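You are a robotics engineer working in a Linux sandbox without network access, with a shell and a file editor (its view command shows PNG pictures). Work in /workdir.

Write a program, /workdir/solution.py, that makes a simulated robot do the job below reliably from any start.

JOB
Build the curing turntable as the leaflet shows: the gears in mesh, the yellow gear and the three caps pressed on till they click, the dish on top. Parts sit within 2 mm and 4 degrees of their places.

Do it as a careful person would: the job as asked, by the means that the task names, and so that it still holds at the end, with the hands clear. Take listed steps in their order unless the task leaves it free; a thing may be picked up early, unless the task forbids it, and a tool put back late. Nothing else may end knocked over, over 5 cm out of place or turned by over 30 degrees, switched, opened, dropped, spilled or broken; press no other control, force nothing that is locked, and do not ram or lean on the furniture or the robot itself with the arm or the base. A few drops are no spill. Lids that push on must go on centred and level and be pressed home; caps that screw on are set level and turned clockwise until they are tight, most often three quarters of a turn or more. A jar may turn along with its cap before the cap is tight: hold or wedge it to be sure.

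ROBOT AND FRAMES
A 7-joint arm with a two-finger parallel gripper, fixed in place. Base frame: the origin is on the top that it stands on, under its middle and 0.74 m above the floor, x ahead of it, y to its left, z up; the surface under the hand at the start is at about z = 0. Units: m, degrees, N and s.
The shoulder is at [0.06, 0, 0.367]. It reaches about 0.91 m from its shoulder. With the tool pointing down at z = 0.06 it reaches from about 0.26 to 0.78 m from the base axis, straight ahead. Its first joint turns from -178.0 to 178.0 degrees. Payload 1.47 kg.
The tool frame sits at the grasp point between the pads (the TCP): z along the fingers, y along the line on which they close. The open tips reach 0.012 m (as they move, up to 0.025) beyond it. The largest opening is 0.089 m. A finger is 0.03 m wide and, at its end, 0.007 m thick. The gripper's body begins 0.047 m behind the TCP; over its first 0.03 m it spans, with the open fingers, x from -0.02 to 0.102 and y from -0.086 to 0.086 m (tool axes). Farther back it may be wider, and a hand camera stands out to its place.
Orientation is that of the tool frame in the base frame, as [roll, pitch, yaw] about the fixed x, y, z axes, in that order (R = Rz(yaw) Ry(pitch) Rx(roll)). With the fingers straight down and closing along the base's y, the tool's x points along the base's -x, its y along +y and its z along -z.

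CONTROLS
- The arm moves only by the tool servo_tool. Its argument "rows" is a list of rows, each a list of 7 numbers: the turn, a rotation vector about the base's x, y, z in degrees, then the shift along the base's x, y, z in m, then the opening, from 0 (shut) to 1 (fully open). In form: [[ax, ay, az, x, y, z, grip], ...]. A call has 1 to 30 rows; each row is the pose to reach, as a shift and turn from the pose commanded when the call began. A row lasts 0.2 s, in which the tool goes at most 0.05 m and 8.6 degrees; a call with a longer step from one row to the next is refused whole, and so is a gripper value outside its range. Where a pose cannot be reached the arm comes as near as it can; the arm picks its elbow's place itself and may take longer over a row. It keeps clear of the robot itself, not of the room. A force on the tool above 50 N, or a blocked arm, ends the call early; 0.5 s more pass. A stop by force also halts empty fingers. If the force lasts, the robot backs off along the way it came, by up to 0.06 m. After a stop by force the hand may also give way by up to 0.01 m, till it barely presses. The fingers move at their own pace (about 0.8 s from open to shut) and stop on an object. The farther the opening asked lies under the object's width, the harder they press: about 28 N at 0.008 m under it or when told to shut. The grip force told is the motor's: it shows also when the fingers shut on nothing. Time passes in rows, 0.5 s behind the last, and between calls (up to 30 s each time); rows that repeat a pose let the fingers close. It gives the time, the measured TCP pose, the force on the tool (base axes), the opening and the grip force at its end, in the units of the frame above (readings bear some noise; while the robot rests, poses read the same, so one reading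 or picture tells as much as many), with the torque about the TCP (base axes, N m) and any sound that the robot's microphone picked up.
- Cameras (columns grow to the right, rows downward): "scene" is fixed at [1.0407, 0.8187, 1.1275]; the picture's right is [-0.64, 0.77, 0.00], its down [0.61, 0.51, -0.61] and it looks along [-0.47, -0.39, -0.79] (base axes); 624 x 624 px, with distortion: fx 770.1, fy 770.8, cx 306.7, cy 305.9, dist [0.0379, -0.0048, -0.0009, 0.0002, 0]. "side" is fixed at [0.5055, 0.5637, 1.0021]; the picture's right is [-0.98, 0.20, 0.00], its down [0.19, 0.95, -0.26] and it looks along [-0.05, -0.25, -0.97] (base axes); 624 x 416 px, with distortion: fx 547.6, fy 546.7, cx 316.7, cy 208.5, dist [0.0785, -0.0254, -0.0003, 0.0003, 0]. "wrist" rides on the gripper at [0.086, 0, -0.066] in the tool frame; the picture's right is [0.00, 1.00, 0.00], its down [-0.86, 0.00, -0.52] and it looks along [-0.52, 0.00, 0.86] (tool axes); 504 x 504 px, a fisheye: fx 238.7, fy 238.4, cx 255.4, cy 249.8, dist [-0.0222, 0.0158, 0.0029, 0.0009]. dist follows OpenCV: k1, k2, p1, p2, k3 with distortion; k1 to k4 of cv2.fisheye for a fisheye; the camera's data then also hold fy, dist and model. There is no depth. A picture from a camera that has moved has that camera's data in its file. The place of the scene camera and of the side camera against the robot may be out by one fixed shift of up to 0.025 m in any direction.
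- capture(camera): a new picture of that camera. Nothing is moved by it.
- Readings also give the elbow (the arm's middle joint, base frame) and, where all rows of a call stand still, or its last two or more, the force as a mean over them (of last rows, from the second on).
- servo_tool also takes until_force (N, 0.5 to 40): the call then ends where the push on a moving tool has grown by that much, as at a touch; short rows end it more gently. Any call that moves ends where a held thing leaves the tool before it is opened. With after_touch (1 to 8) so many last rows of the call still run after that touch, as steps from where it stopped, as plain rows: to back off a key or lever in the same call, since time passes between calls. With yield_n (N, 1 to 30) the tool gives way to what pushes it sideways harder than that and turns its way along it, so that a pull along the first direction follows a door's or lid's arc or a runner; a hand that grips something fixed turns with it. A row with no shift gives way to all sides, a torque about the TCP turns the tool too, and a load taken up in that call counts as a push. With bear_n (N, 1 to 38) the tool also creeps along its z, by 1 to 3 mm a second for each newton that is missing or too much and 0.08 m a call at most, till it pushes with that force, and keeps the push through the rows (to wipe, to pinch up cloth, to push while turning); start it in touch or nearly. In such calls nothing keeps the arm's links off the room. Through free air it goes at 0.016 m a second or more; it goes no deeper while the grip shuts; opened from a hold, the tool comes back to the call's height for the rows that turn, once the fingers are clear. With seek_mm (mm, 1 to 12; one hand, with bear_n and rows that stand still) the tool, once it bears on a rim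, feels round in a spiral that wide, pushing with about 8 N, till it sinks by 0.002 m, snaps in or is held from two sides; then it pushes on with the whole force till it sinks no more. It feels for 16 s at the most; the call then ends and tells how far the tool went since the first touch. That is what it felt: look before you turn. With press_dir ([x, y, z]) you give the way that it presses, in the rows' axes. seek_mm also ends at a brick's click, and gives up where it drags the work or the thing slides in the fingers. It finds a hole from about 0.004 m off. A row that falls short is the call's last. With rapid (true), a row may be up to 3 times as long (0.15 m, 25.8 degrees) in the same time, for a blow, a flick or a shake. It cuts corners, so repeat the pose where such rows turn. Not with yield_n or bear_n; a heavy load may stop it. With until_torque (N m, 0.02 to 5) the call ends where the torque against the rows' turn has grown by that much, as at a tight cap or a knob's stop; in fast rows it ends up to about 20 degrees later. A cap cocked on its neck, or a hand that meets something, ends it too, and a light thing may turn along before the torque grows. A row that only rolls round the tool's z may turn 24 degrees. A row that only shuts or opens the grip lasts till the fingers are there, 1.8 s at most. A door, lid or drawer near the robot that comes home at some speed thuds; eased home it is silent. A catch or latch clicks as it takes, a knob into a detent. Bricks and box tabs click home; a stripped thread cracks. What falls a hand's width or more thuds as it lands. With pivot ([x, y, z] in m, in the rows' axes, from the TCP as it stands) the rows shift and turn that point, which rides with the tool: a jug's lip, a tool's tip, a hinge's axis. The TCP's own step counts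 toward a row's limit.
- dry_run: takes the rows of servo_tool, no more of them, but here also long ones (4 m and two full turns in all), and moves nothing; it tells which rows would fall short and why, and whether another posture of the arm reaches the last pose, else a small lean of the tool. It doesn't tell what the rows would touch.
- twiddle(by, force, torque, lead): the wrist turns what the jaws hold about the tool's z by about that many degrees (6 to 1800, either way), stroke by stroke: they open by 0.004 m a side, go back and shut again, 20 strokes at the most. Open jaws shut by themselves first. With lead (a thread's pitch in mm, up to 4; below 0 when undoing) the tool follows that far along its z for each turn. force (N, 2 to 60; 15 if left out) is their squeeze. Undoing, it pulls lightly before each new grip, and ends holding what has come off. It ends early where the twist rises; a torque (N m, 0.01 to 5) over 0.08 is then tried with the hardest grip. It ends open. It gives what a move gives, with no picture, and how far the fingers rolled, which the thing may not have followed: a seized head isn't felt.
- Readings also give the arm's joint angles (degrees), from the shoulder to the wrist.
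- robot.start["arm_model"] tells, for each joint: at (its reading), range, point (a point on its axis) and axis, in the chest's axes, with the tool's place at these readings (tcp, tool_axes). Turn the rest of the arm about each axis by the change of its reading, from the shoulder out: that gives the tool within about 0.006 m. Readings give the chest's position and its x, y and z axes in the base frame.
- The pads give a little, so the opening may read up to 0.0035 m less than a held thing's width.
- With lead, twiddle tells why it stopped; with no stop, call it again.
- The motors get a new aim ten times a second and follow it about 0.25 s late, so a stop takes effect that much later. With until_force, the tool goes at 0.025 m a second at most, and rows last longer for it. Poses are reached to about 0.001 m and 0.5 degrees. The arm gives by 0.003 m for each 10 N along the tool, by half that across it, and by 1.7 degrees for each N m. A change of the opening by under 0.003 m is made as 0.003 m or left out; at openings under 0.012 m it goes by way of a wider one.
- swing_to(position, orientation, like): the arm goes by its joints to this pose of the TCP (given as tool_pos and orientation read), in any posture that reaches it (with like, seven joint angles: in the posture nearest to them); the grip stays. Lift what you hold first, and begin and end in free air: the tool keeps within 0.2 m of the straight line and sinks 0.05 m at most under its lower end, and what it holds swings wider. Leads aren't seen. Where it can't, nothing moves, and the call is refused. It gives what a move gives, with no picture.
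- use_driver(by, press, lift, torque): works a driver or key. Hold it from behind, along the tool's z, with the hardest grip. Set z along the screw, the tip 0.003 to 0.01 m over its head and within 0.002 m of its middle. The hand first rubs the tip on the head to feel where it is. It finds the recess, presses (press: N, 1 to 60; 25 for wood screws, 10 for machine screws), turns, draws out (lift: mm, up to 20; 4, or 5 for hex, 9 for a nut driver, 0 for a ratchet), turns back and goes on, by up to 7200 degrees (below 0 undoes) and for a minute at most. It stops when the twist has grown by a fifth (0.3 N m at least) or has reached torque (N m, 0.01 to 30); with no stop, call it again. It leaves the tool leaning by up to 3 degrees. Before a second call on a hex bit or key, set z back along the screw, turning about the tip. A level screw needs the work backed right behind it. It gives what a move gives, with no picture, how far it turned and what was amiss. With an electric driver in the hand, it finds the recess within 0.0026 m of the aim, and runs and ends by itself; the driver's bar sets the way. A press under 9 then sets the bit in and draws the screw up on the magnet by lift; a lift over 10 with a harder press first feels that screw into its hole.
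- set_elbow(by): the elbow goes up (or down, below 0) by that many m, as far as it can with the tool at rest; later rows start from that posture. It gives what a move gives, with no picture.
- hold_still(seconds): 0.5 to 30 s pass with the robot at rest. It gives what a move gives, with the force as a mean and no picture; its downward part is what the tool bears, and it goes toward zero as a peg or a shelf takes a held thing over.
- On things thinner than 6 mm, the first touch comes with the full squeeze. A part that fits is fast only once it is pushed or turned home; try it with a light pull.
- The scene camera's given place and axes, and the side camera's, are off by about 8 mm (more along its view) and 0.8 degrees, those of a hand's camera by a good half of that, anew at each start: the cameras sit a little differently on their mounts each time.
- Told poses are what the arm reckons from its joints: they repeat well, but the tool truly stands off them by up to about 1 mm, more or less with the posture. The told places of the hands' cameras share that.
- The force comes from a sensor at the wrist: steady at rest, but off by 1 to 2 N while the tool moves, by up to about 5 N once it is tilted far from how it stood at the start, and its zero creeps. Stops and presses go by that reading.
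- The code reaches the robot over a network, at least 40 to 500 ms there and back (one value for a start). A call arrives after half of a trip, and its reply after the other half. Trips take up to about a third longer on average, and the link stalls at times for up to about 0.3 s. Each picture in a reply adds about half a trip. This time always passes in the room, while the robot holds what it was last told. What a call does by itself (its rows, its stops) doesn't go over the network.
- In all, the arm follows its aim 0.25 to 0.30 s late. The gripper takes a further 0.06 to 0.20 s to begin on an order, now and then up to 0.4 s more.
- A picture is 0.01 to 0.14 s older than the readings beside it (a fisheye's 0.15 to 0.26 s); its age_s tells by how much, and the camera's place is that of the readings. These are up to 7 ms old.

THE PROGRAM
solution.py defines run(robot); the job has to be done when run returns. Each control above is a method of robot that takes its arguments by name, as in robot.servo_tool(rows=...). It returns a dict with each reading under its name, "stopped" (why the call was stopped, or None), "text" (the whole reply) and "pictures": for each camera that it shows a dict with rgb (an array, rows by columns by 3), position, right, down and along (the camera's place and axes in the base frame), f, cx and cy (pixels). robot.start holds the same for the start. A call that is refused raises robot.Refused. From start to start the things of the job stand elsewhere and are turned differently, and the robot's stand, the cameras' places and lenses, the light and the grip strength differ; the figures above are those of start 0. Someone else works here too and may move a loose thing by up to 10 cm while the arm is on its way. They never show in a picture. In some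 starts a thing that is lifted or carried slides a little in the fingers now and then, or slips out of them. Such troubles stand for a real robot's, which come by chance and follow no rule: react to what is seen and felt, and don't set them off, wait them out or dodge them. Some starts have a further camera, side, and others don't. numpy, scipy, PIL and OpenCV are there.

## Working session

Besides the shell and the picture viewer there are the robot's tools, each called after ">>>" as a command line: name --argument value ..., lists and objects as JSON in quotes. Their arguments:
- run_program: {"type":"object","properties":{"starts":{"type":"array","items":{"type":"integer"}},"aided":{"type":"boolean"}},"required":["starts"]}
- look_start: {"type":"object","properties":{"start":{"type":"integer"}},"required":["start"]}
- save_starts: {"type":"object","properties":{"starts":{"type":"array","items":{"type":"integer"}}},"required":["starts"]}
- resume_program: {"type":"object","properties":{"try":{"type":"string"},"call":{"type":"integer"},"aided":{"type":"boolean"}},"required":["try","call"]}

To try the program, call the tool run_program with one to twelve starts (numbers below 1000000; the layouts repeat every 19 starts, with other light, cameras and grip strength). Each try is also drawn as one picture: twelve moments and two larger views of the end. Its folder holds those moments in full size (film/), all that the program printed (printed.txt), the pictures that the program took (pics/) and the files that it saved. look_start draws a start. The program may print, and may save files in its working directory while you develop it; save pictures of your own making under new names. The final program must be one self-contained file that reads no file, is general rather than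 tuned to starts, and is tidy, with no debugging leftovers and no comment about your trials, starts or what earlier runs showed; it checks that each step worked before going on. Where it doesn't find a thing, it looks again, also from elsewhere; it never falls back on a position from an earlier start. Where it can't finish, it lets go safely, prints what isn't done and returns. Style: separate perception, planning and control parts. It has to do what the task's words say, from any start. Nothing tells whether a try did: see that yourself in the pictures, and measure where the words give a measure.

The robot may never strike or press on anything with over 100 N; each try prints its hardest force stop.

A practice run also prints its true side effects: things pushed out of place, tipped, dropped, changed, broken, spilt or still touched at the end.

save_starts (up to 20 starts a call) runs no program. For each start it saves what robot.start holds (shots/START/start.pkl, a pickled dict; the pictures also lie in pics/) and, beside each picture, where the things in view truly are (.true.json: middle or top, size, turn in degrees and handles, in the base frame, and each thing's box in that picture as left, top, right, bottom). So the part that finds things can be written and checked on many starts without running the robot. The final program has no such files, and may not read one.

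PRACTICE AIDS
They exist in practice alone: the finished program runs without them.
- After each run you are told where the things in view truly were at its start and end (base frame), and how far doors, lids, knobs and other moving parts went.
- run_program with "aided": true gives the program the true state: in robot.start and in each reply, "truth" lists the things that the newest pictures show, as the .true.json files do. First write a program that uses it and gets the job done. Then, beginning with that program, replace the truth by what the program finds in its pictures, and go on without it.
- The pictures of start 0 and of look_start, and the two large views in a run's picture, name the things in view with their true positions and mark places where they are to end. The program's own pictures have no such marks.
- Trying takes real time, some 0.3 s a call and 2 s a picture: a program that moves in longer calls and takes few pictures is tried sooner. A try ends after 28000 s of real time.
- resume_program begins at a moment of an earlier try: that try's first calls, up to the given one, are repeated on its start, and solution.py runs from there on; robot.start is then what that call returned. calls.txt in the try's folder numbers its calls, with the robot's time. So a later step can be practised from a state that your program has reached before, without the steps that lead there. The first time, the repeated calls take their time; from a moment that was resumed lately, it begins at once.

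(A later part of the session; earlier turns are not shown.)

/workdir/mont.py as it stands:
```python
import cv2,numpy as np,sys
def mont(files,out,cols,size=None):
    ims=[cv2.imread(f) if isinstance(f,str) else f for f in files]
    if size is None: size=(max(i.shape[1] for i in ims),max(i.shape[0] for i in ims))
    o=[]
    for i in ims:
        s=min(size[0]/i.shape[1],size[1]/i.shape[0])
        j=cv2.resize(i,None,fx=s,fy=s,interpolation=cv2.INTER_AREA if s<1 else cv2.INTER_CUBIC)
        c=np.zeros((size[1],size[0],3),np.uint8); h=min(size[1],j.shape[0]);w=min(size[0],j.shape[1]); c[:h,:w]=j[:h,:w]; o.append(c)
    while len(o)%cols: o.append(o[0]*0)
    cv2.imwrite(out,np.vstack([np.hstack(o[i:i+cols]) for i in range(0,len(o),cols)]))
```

>>> run_program --starts '[500,501,502,503,504,505,506,507,508,509]' --aided false

```text
start 500: the program ran to its end; ended at 726 s after 427 calls; force stops 0; side effects: none; picture: runs/030_start500/film.png
truly, at the start (base frame, m): turntable base middle [0.413, 0.304, 0.047], turned 6.0 degrees; orange idler gear middle [0.31, 0.363, 0.017], turned 178.0 degrees; orange idler gear middle [0.214, 0.404, 0.017], turned 42.0 degrees; orange idler gear middle [0.147, 0.404, 0.017], turned 176.0 degrees; blue ring gear middle [0.59, 0.223, 0.025], turned 178.0 degrees; white drip dish middle [0.24, 0.235, 0.02], turned 178.0 degrees; yellow drive gear middle [0.488, 0.408, 0.015], turned 25.0 degrees; white axle cap middle [0.579, 0.348, 0.014], turned 178.0 degrees; white axle cap middle [0.625, 0.347, 0.014], turned 178.0 degrees; white axle cap middle [0.748, 0.399, 0.006], turned -46.0 degrees; turntable kit board middle [0.417, 0.269, 0.004], turned 178.0 degrees; turntable leaflet middle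 [0.599, -0.013, 0.133], turned -179.0 degrees
truly, at the end (base frame, m): turntable base middle [0.413, 0.305, 0.047], turned 6.0 degrees; orange idler gear middle [0.41, 0.335, 0.07], turned 103.0 degrees; orange idler gear middle [0.389, 0.287, 0.07], turned 72.0 degrees; orange idler gear middle [0.441, 0.293, 0.07], turned 164.0 degrees; blue ring gear middle [0.413, 0.305, 0.077], turned 173.0 degrees; white drip dish middle [0.414, 0.305, 0.099], turned 158.0 degrees; yellow drive gear middle [0.413, 0.305, 0.07], turned 133.0 degrees; white axle cap middle [0.41, 0.334, 0.084], turned -172.0 degrees; white axle cap middle [0.389, 0.287, 0.084], turned -172.0 degrees; white axle cap middle [0.441, 0.292, 0.084], turned -39.0 degrees; turntable kit board middle [0.417, 0.269, 0.004], turned 178.0 degrees; turntable leaflet middle [0.599, -0.013, 0.133], turned -179.0 degrees
The turntable is built.

start 501: the program ran to its end; ended at 700 s after 419 calls; force stops 0; side effects: none; picture: runs/030_start501/film.png
truly, at the start (base frame, m): turntable base middle [0.235, -0.429, 0.047], turned 99.0 degrees; orange idler gear middle [0.377, -0.304, 0.017], turned -43.0 degrees; orange idler gear middle [0.379, -0.089, 0.009], turned 140.0 degrees; orange idler gear middle [0.423, -0.21, 0.013], turned -123.0 degrees; blue ring gear middle [0.23, -0.585, 0.025], turned 90.0 degrees; white drip dish middle [0.23, -0.235, 0.02], turned 90.0 degrees; yellow drive gear middle [0.361, -0.364, 0.017], turned -87.0 degrees; white axle cap middle [0.348, -0.461, 0.014], turned -28.0 degrees; white axle cap middle [0.352, -0.401, 0.014], turned -175.0 degrees; white axle cap middle [0.355, -0.662, 0.014], turned 90.0 degrees; turntable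 kit board middle [0.27, -0.41, 0.004], turned 90.0 degrees; turntable leaflet middle [0.002, -0.584, 0.133], turned 92.0 degrees
truly, at the end (base frame, m): turntable base middle [0.235, -0.429, 0.047], turned 99.0 degrees; orange idler gear middle [0.206, -0.434, 0.07], turned -111.0 degrees; orange idler gear middle [0.246, -0.402, 0.07], turned 98.0 degrees; orange idler gear middle [0.254, -0.453, 0.07], turned -82.0 degrees; blue ring gear middle [0.235, -0.429, 0.077], turned 143.0 degrees; white drip dish middle [0.235, -0.429, 0.099], turned 69.0 degrees; yellow drive gear middle [0.235, -0.429, 0.07], turned -66.0 degrees; white axle cap middle [0.206, -0.434, 0.084], turned -48.0 degrees; white axle cap middle [0.254, -0.453, 0.084], turned 125.0 degrees; white axle cap middle [0.246, -0.401, 0.084], turned 33.0 degrees; turntable kit board middle [0.27, -0.41, 0.004], turned 90.0 degrees; turntable leaflet middle [0.002, -0.584, 0.133], turned 92.0 degrees
idler: it has been moved
The turntable is built.

start 502: the program ran to its end; ended at 781 s after 376 calls; force stops 0; side effects: none; picture: runs/030_start502/film.png
truly, at the start (base frame, m): turntable base middle [0.367, 0.24, 0.047], turned 179.0 degrees; orange idler gear middle [0.291, 0.361, 0.017], turned 101.0 degrees; orange idler gear middle [0.036, 0.389, 0.009], turned 98.0 degrees; orange idler gear middle [0.13, 0.407, 0.015], turned -23.0 degrees; blue ring gear middle [0.541, 0.217, 0.025], turned 179.0 degrees; white drip dish middle [0.191, 0.223, 0.02], turned 179.0 degrees; yellow drive gear middle [0.382, 0.4, 0.016], turned 85.0 degrees; white axle cap middle [0.355, 0.34, 0.014], turned -161.0 degrees; white axle cap middle [0.458, 0.373, 0.014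], turned -33.0 degrees; white axle cap middle [0.69, 0.302, 0.006], turned -12.0 degrees; turntable leaflet middle [0.516, -0.004, 0.133], turned 178.0 degrees; turntable kit board middle [0.367, 0.26, 0.004], turned 179.0 degrees
truly, at the end (base frame, m): turntable base middle [0.367, 0.241, 0.047], turned 179.0 degrees; orange idler gear middle [0.367, 0.211, 0.07], turned -157.0 degrees; orange idler gear middle [0.342, 0.256, 0.07], turned 81.0 degrees; orange idler gear middle [0.393, 0.255, 0.07], turned 20.0 degrees; blue ring gear middle [0.367, 0.24, 0.077], turned -139.0 degrees; white drip dish middle [0.366, 0.24, 0.099], turned 158.0 degrees; yellow drive gear middle [0.367, 0.241, 0.07], turned 171.0 degrees; white axle cap middle [0.367, 0.211, 0.084], turned 179.0 degrees; white axle cap middle [0.393, 0.255, 0.084], turned -23.0 degrees; white axle cap middle [0.341, 0.256, 0.084], turned -2.0 degrees; turntable kit board middle [0.367, 0.26, 0.004], turned 179.0 degrees; turntable leaflet middle [0.516, -0.004, 0.133], turned 178.0 degrees
The turntable is built.

start 503: the program ran to its end; ended at 625 s after 354 calls; force stops 0; side effects: none; picture: runs/030_start503/film.png
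truly, at the start (base frame, m): turntable base middle [0.339, -0.026, 0.047], turned 102.0 degrees; orange idler gear middle [0.409, 0.12, 0.017], turned -72.0 degrees; orange idler gear middle [0.25, 0.335, 0.009], turned -66.0 degrees; orange idler gear middle [0.32, 0.175, 0.017], turned -10.0 degrees; blue ring gear middle [0.47, -0.145, 0.025], turned 135.0 degrees; white drip dish middle [0.223, 0.102, 0.02], turned 135.0 degrees; yellow drive gear middle [0.481, 0.105, 0.014], turned -23.0 degrees; white axle cap middle [0.548, -0.046, 0.014], turned 135.0 degrees; white axle cap middle [0.433, 0.073, 0.014], turned 172.0 degrees; white axle cap middle [0.695, -0.139, 0.006], turned 0.0 degrees; turntable kit board middle [0.375, 0.007, 0.004], turned 135.0 degrees
truly, at the end (base frame, m): turntable base middle [0.339, -0.026, 0.047], turned 102.0 degrees; orange idler gear middle [0.31, -0.032, 0.07], turned -21.0 degrees; orange idler gear middle [0.349, 0.003, 0.07], turned -110.0 degrees; orange idler gear middle [0.359, -0.048, 0.07], turned 12.0 degrees; blue ring gear middle [0.339, -0.025, 0.077], turned 156.0 degrees; white drip dish middle [0.339, -0.025, 0.099], turned 94.0 degrees; yellow drive gear middle [0.339, -0.026, 0.07], turned -31.0 degrees; white axle cap middle [0.359, -0.048, 0.084], turned 145.0 degrees; white axle cap middle [0.31, -0.032, 0.084], turned 155.0 degrees; white axle cap middle [0.349, 0.003, 0.084], turned -30.0 degrees; turntable kit board middle [0.375, 0.007, 0.004], turned 135.0 degrees; turntable leaflet middle [0.299, -0.293, 0.133], turned 136.0 degrees
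The turntable is built.

start 504: the program ran to its end; ended at 642 s after 372 calls; force stops 0; side effects: none; picture: runs/030_start504/film.png
truly, at the start (base frame, m): turntable base middle [0.374, -0.028, 0.047], turned 148.0 degrees; orange idler gear middle [0.405, 0.178, 0.015], turned -72.0 degrees; orange idler gear middle [0.215, 0.289, 0.009], turned -90.0 degrees; orange idler gear middle [0.254, 0.34, 0.009], turned -116.0 degrees; blue ring gear middle [0.47, -0.145, 0.025], turned 135.0 degrees; white drip dish middle [0.223, 0.102, 0.02], turned 135.0 degrees; yellow drive gear middle [0.485, 0.095, 0.016], turned 90.0 degrees; white axle cap middle [0.416, 0.064, 0.014], turned 109.0 degrees; white axle cap middle [0.581, -0.079, 0.014], turned 135.0 degrees; white axle cap middle [0.692, -0.206, 0.006], turned 44.0 degrees
truly, at the end (base frame, m): turntable base middle [0.374, -0.028, 0.047], turned 148.0 degrees; orange idler gear middle [0.359, -0.053, 0.07], turned -126.0 degrees; orange idler gear middle [0.405, -0.029, 0.07], turned -127.0 degrees; orange idler gear middle [0.361, -0.001, 0.07], turned -129.0 degrees; blue ring gear middle [0.375, -0.028, 0.077], turned -159.0 degrees; white drip dish middle [0.375, -0.028, 0.099], turned 94.0 degrees; yellow drive gear middle [0.374, -0.028, 0.07], turned -163.0 degrees; white axle cap middle [0.358, -0.053, 0.084], turned 89.0 degrees; white axle cap middle [0.404, -0.029, 0.084], turned 145.0 degrees; white axle cap middle [0.361, -0.001, 0.084], turned 34.0 degrees; turntable kit board middle [0.375, 0.007, 0.004], turned 135.0 degrees; turntable leaflet middle [0.298, -0.282, 0.133], turned 133.0 degrees
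The turntable is built.

start 505: the program ran to its end; ended at 706 s after 402 calls; force stops 0; side effects: none; picture: runs/030_start505/film.png
truly, at the start (base frame, m): turntable base middle [0.253, -0.417, 0.047], turned 120.0 degrees; orange idler gear middle [0.39, -0.337, 0.017], turned 0.0 degrees; orange idler gear middle [0.393, -0.25, 0.017], turned 13.0 degrees; orange idler gear middle [0.385, -0.182, 0.017], turned -53.0 degrees; blue ring gear middle [0.211, -0.572, 0.025], turned 87.0 degrees; white drip dish middle [0.23, -0.222, 0.02], turned 87.0 degrees; yellow drive gear middle [0.383, -0.483, 0.017], turned -175.0 degrees; white axle cap middle [0.337, -0.564, 0.014], turned 87.0 degrees; white axle cap middle [0.382, -0.43, 0.014], turned 171.0 degrees; white axle cap middle [0.271, -0.774, 0.006], turned -159.0 degrees; turntable kit board middle [0.261, -0.399, 0.004], turned 87.0 degrees; turntable leaflet middle [-0.009, -0.57, 0.133], turned 88.0 degrees
truly, at the end (base frame, m): turntable base middle [0.253, -0.418, 0.047], turned 120.0 degrees; orange idler gear middle [0.227, -0.433, 0.07], turned -40.0 degrees; orange idler gear middle [0.279, -0.433, 0.07], turned 80.0 degrees; orange idler gear middle [0.253, -0.388, 0.07], turned -42.0 degrees; blue ring gear middle [0.254, -0.418, 0.077], turned 42.0 degrees; white drip dish middle [0.253, -0.418, 0.099], turned 68.0 degrees; yellow drive gear middle [0.253, -0.418, 0.07], turned 175.0 degrees; white axle cap middle [0.279, -0.432, 0.084], turned 166.0 degrees; white axle cap middle [0.227, -0.433, 0.084], turned 150.0 degrees; white axle cap middle [0.253, -0.388, 0.084], turned -138.0 degrees; turntable kit board middle [0.261, -0.4, 0.004], turned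 87.0 degrees; turntable leaflet middle [-0.009, -0.57, 0.133], turned 88.0 degrees
The turntable is built.

start 506: the program ran to its end; ended at 603 s after 388 calls; force stops 0; side effects: none; picture: runs/030_start506/film.png
truly, at the start (base frame, m): turntable base middle [0.25, -0.31, 0.047], turned 90.0 degrees; orange idler gear middle [0.393, -0.225, 0.017], turned -41.0 degrees; orange idler gear middle [0.319, 0.002, 0.009], turned -50.0 degrees; orange idler gear middle [0.355, -0.134, 0.017], turned 151.0 degrees; blue ring gear middle [0.23, -0.485, 0.025], turned 90.0 degrees; white drip dish middle [0.23, -0.135, 0.02], turned 90.0 degrees; yellow drive gear middle [0.345, -0.371, 0.017], turned -98.0 degrees; white axle cap middle [0.381, -0.282, 0.014], turned -78.0 degrees; white axle cap middle [0.355, -0.516, 0.014], turned 90.0 degrees; white axle cap middle [0.355, -0.562, 0.014], turned 90.0 degrees; turntable leaflet middle [0.011, -0.427, 0.133], turned 90.0 degrees; turntable kit board middle [0.27, -0.31, 0.004], turned 90.0 degrees
truly, at the end (base frame, m): turntable base middle [0.25, -0.31, 0.047], turned 90.0 degrees; orange idler gear middle [0.221, -0.31, 0.07], turned 33.0 degrees; orange idler gear middle [0.265, -0.285, 0.07], turned -119.0 degrees; orange idler gear middle [0.265, -0.337, 0.07], turned -177.0 degrees; blue ring gear middle [0.25, -0.31, 0.077], turned 146.0 degrees; white drip dish middle [0.251, -0.31, 0.099], turned 59.0 degrees; yellow drive gear middle [0.25, -0.31, 0.07], turned -108.0 degrees; white axle cap middle [0.22, -0.31, 0.084], turned -98.0 degrees; white axle cap middle [0.265, -0.336, 0.084], turned 80.0 degrees; white axle cap middle [0.265, -0.284, 0.084], turned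 -179.0 degrees; turntable kit board middle [0.27, -0.31, 0.004], turned 90.0 degrees; turntable leaflet middle [0.011, -0.427, 0.133], turned 90.0 degrees
ring: it slipped out of the fingers
The turntable is built.

start 507: the program ran to its end; ended at 623 s after 382 calls; force stops 0; side effects: none; picture: runs/030_start507/film.png
truly, at the start (base frame, m): turntable base middle [0.296, -0.322, 0.047], turned 88.0 degrees; orange idler gear middle [0.368, -0.222, 0.017], turned -59.0 degrees; orange idler gear middle [0.385, 0.03, 0.009], turned -148.0 degrees; orange idler gear middle [0.386, -0.161, 0.017], turned -146.0 degrees; blue ring gear middle [0.23, -0.485, 0.025], turned 90.0 degrees; white drip dish middle [0.23, -0.135, 0.02], turned 90.0 degrees; yellow drive gear middle [0.394, -0.352, 0.017], turned -90.0 degrees; white axle cap middle [0.355, -0.47, 0.014], turned 90.0 degrees; white axle cap middle [0.404, -0.308, 0.014], turned 46.0 degrees; white axle cap middle [0.355, -0.562, 0.014], turned 90.0 degrees; turntable kit board middle [0.27, -0.31, 0.004], turned 90.0 degrees; turntable leaflet middle [0.007, -0.416, 0.133], turned 86.0 degrees
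truly, at the end (base frame, m): turntable base middle [0.296, -0.322, 0.047], turned 88.0 degrees; orange idler gear middle [0.267, -0.321, 0.07], turned -150.0 degrees; orange idler gear middle [0.312, -0.297, 0.07], turned 148.0 degrees; orange idler gear middle [0.31, -0.349, 0.07], turned -120.0 degrees; blue ring gear middle [0.297, -0.322, 0.077], turned 133.0 degrees; white drip dish middle [0.297, -0.322, 0.099], turned 70.0 degrees; yellow drive gear middle [0.296, -0.322, 0.07], turned -19.0 degrees; white axle cap middle [0.31, -0.349, 0.084], turned 100.0 degrees; white axle cap middle [0.266, -0.321, 0.084], turned 26.0 degrees; white axle cap middle [0.312, -0.297, 0.084], turned 160.0 degrees; turntable kit board middle [0.27, -0.31, 0.004], turned 90.0 degrees; turntable leaflet middle [0.007, -0.416, 0.133], turned 86.0 degrees
The turntable is built.

start 508: the program ran to its end; ended at 727 s after 387 calls; force stops 0; side effects: none; picture: runs/030_start508/film.png
truly, at the start (base frame, m): turntable base middle [0.228, -0.425, 0.047], turned 16.0 degrees; orange idler gear middle [0.385, -0.294, 0.017], turned 66.0 degrees; orange idler gear middle [0.374, -0.132, 0.017], turned -18.0 degrees; orange idler gear middle [0.314, -0.139, 0.017], turned -21.0 degrees; blue ring gear middle [0.23, -0.585, 0.025], turned 90.0 degrees; white drip dish middle [0.23, -0.235, 0.02], turned 90.0 degrees; yellow drive gear middle [0.375, -0.421, 0.017], turned 138.0 degrees; white axle cap middle [0.355, -0.57, 0.014], turned 90.0 degrees; white axle cap middle [0.392, -0.362, 0.014], turned 105.0 degrees; white axle cap middle [0.424, -0.654, 0.006], turned 2.0 degrees; turntable leaflet middle [0.022, -0.522, 0.133], turned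 90.0 degrees
truly, at the end (base frame, m): turntable base middle [0.228, -0.426, 0.047], turned 16.0 degrees; orange idler gear middle [0.22, -0.397, 0.07], turned 80.0 degrees; orange idler gear middle [0.257, -0.433, 0.07], turned 50.0 degrees; orange idler gear middle [0.207, -0.447, 0.07], turned -70.0 degrees; blue ring gear middle [0.229, -0.426, 0.077], turned 62.0 degrees; white drip dish middle [0.229, -0.426, 0.099], turned 70.0 degrees; yellow drive gear middle [0.228, -0.426, 0.07], turned 118.0 degrees; white axle cap middle [0.207, -0.447, 0.084], turned 90.0 degrees; white axle cap middle [0.22, -0.397, 0.084], turned 84.0 degrees; white axle cap middle [0.257, -0.433, 0.084], turned -43.0 degrees; turntable kit board middle [0.27, -0.41, 0.004], turned 90.0 degrees; turntable leaflet middle [0.022, -0.522, 0.133], turned 90.0 degrees
The turntable is built.

start 509: the program ran to its end; ended at 773 s after 408 calls; force stops 0; side effects: none; picture: runs/030_start509/film.png
truly, at the start (base frame, m): turntable base middle [0.228, -0.367, 0.047], turned 10.0 degrees; orange idler gear middle [0.373, -0.295, 0.017], turned 85.0 degrees; orange idler gear middle [0.379, -0.231, 0.017], turned 95.0 degrees; orange idler gear middle [0.395, -0.118, 0.014], turned -71.0 degrees; blue ring gear middle [0.217, -0.567, 0.025], turned 85.0 degrees; white drip dish middle [0.249, -0.219, 0.02], turned 85.0 degrees; yellow drive gear middle [0.351, -0.438, 0.017], turned -148.0 degrees; white axle cap middle [0.398, -0.387, 0.014], turned 9.0 degrees; white axle cap middle [0.339, -0.61, 0.014], turned 85.0 degrees; white axle cap middle [0.253, -0.772, 0.006], turned 32.0 degrees; turntable kit board middle [0.273, -0.397, 0.004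], turned 85.0 degrees; turntable leaflet middle [-0.006, -0.561, 0.133], turned 89.0 degrees
truly, at the end (base frame, m): turntable base middle [0.228, -0.368, 0.047], turned 10.0 degrees; orange idler gear middle [0.223, -0.339, 0.07], turned 105.0 degrees; orange idler gear middle [0.205, -0.387, 0.07], turned 74.0 degrees; orange idler gear middle [0.256, -0.378, 0.07], turned -18.0 degrees; blue ring gear middle [0.228, -0.368, 0.077], turned 56.0 degrees; white drip dish middle [0.228, -0.368, 0.099], turned 65.0 degrees; yellow drive gear middle [0.228, -0.368, 0.07], turned -98.0 degrees; white axle cap middle [0.223, -0.338, 0.084], turned 0.0 degrees; white axle cap middle [0.205, -0.387, 0.084], turned 84.0 degrees; white axle cap middle [0.256, -0.378, 0.084], turned 43.0 degrees; turntable kit board middle [0.273, -0.397, 0.004], turned 85.0 degrees; turntable leaflet middle [-0.006, -0.561, 0.133], turned 89.0 degrees
The turntable is built.
```

```bash
cd /workdir; md5sum solution.py runs/030_start50[09]/solution.py; sed -n '100,102p' runs/030_start500/calls.txt | cut -c1-200; for r in runs/030_*; do echo $r snaps $(grep -c -i "snap\|click" $r/calls.txt) thuds $(grep -c -i thud $r/calls.txt) leant $(grep -c -i "leant\|blocked" $r/calls.txt); done; python - <<'E'
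import cv2,glob
from mont import mont
o=[]
for r in sorted(glob.glob('runs/030_*')):
    im=cv2.imread(sorted(glob.glob(r+'/pics/*wrist*.png'))[-2]); cv2.putText(im,r[-3:],(5,30),0,1,(0,255,255),2); o.append(cv2.resize(im,(320,320)))
mont(o,'m1.png',5,(320,320))
E
```

```text
5393d7f5ec7afb7cb4adbcc151ae893f  solution.py
5393d7f5ec7afb7cb4adbcc151ae893f  runs/030_start500/solution.py
5393d7f5ec7afb7cb4adbcc151ae893f  runs/030_start509/solution.py
100 196.9 s swing_to
101 198.7 s servo_tool
102 200.0 s servo_tool
runs/030_start500 snaps 0 thuds 0 leant 0
runs/030_start501 snaps 0 thuds 0 leant 0
runs/030_start502 snaps 0 thuds 0 leant 0
runs/030_start503 snaps 0 thuds 0 leant 0
runs/030_start504 snaps 0 thuds 0 leant 0
runs/030_start505 snaps 0 thuds 0 leant 0
runs/030_start506 snaps 0 thuds 0 leant 0
runs/030_start507 snaps 0 thuds 0 leant 0
runs/030_start508 snaps 0 thuds 0 leant 0
runs/030_start509 snaps 0 thuds 0 leant 0
```

View /workdir/m1.png

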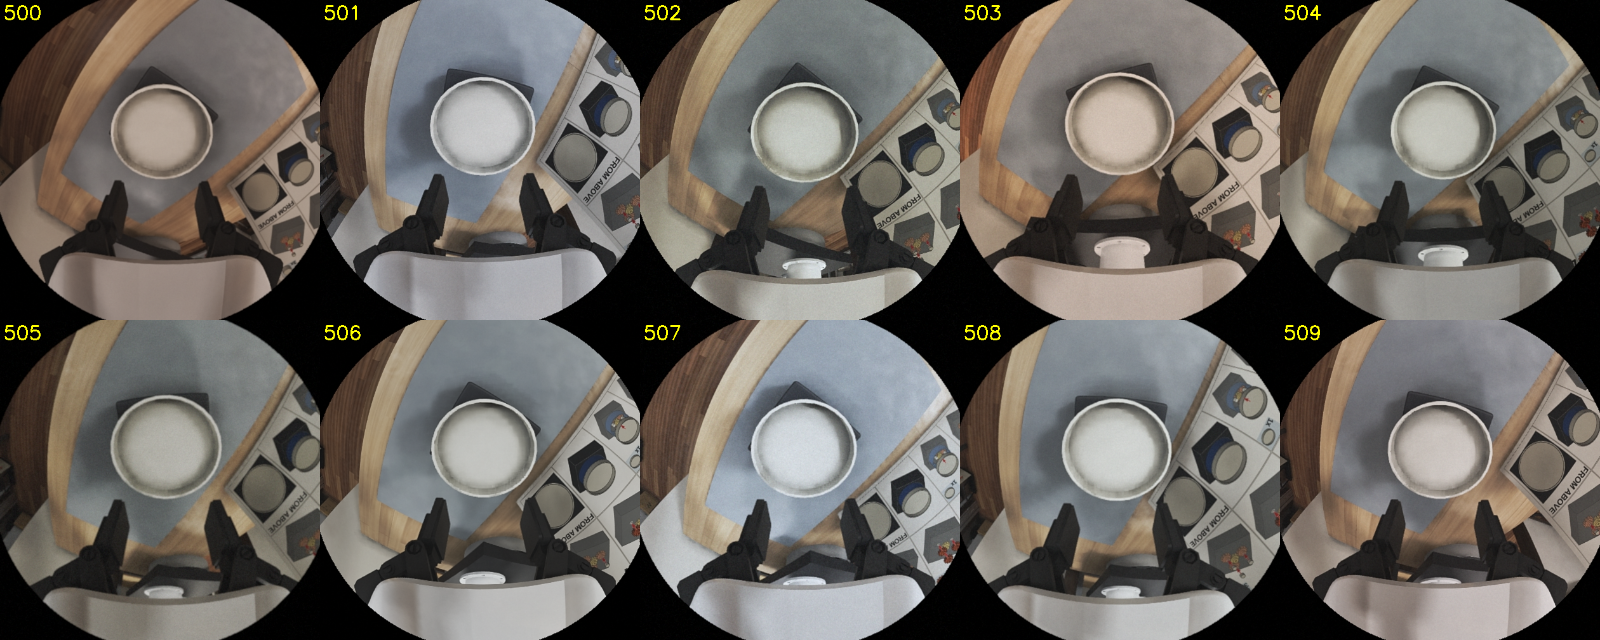

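View /workdir/runs/030_start506/film.png

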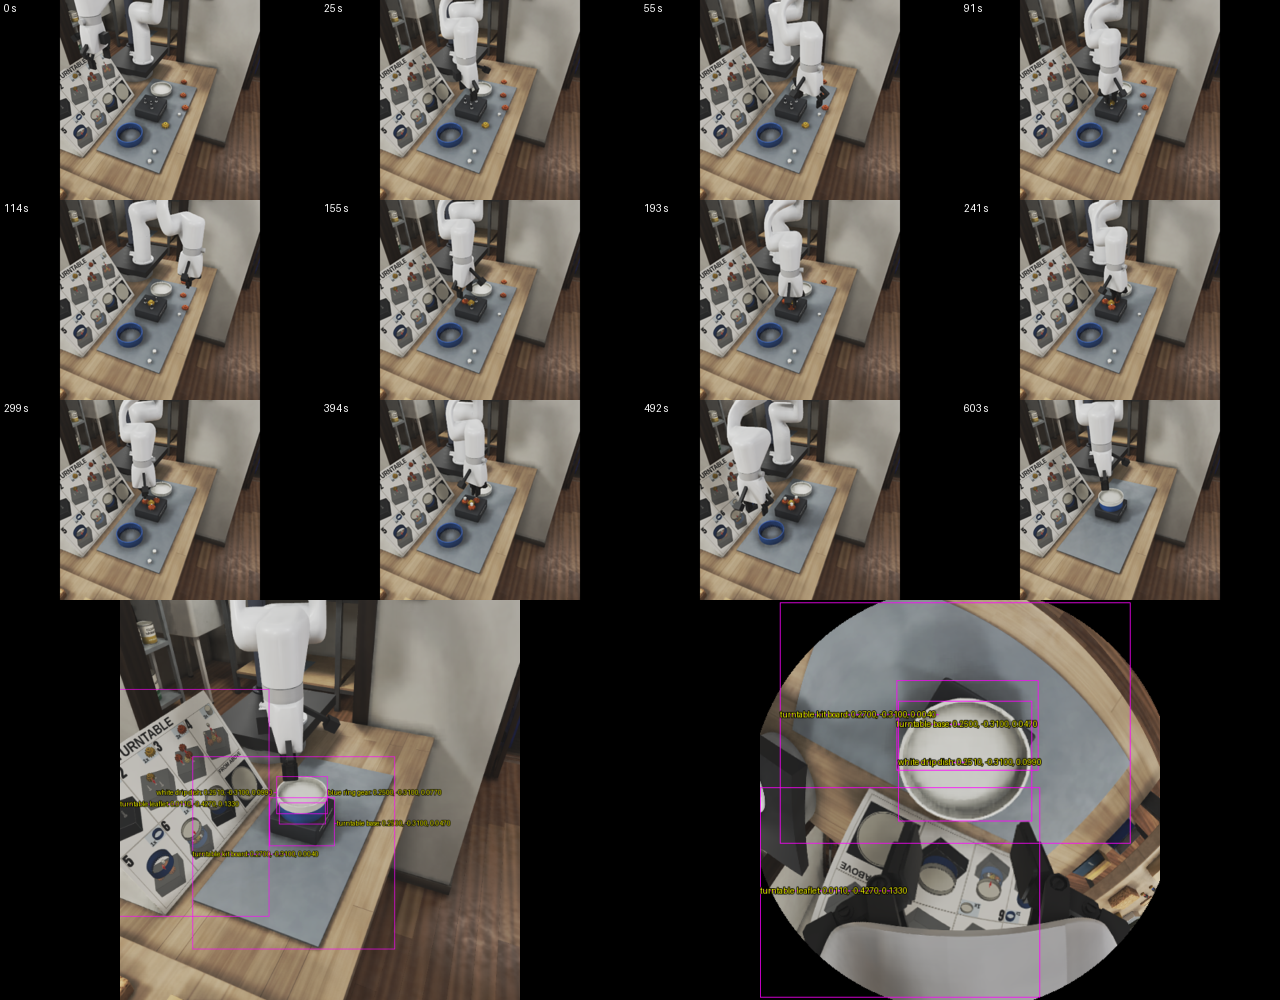

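```bash
cd /workdir && md5sum solution.py final.py && wc -l solution.py && python3 -c "import ast;ast.parse(open('solution.py').read());print('parses')" && echo '--- file access / truth / debug leftovers:' && grep -nE "open\(|pickle|np\.load|imread|imwrite|\.save\(|truth|aided|debug|DEBUG" solution.py; echo '--- imports:'; grep -nE "^(import|from) " solution.py
```

```text
5393d7f5ec7afb7cb4adbcc151ae893f  solution.py
5393d7f5ec7afb7cb4adbcc151ae893f  final.py
1996 solution.py
parses
--- file access / truth / debug leftovers:
--- imports:
6:from collections import Counter
7:from contextlib import suppress
8:from dataclasses import dataclass, replace
9:from functools import cache
10:from itertools import product
12:import cv2
13:import numpy as np
14:from scipy import ndimage
15:from scipy.spatial.transform import Rotation
```

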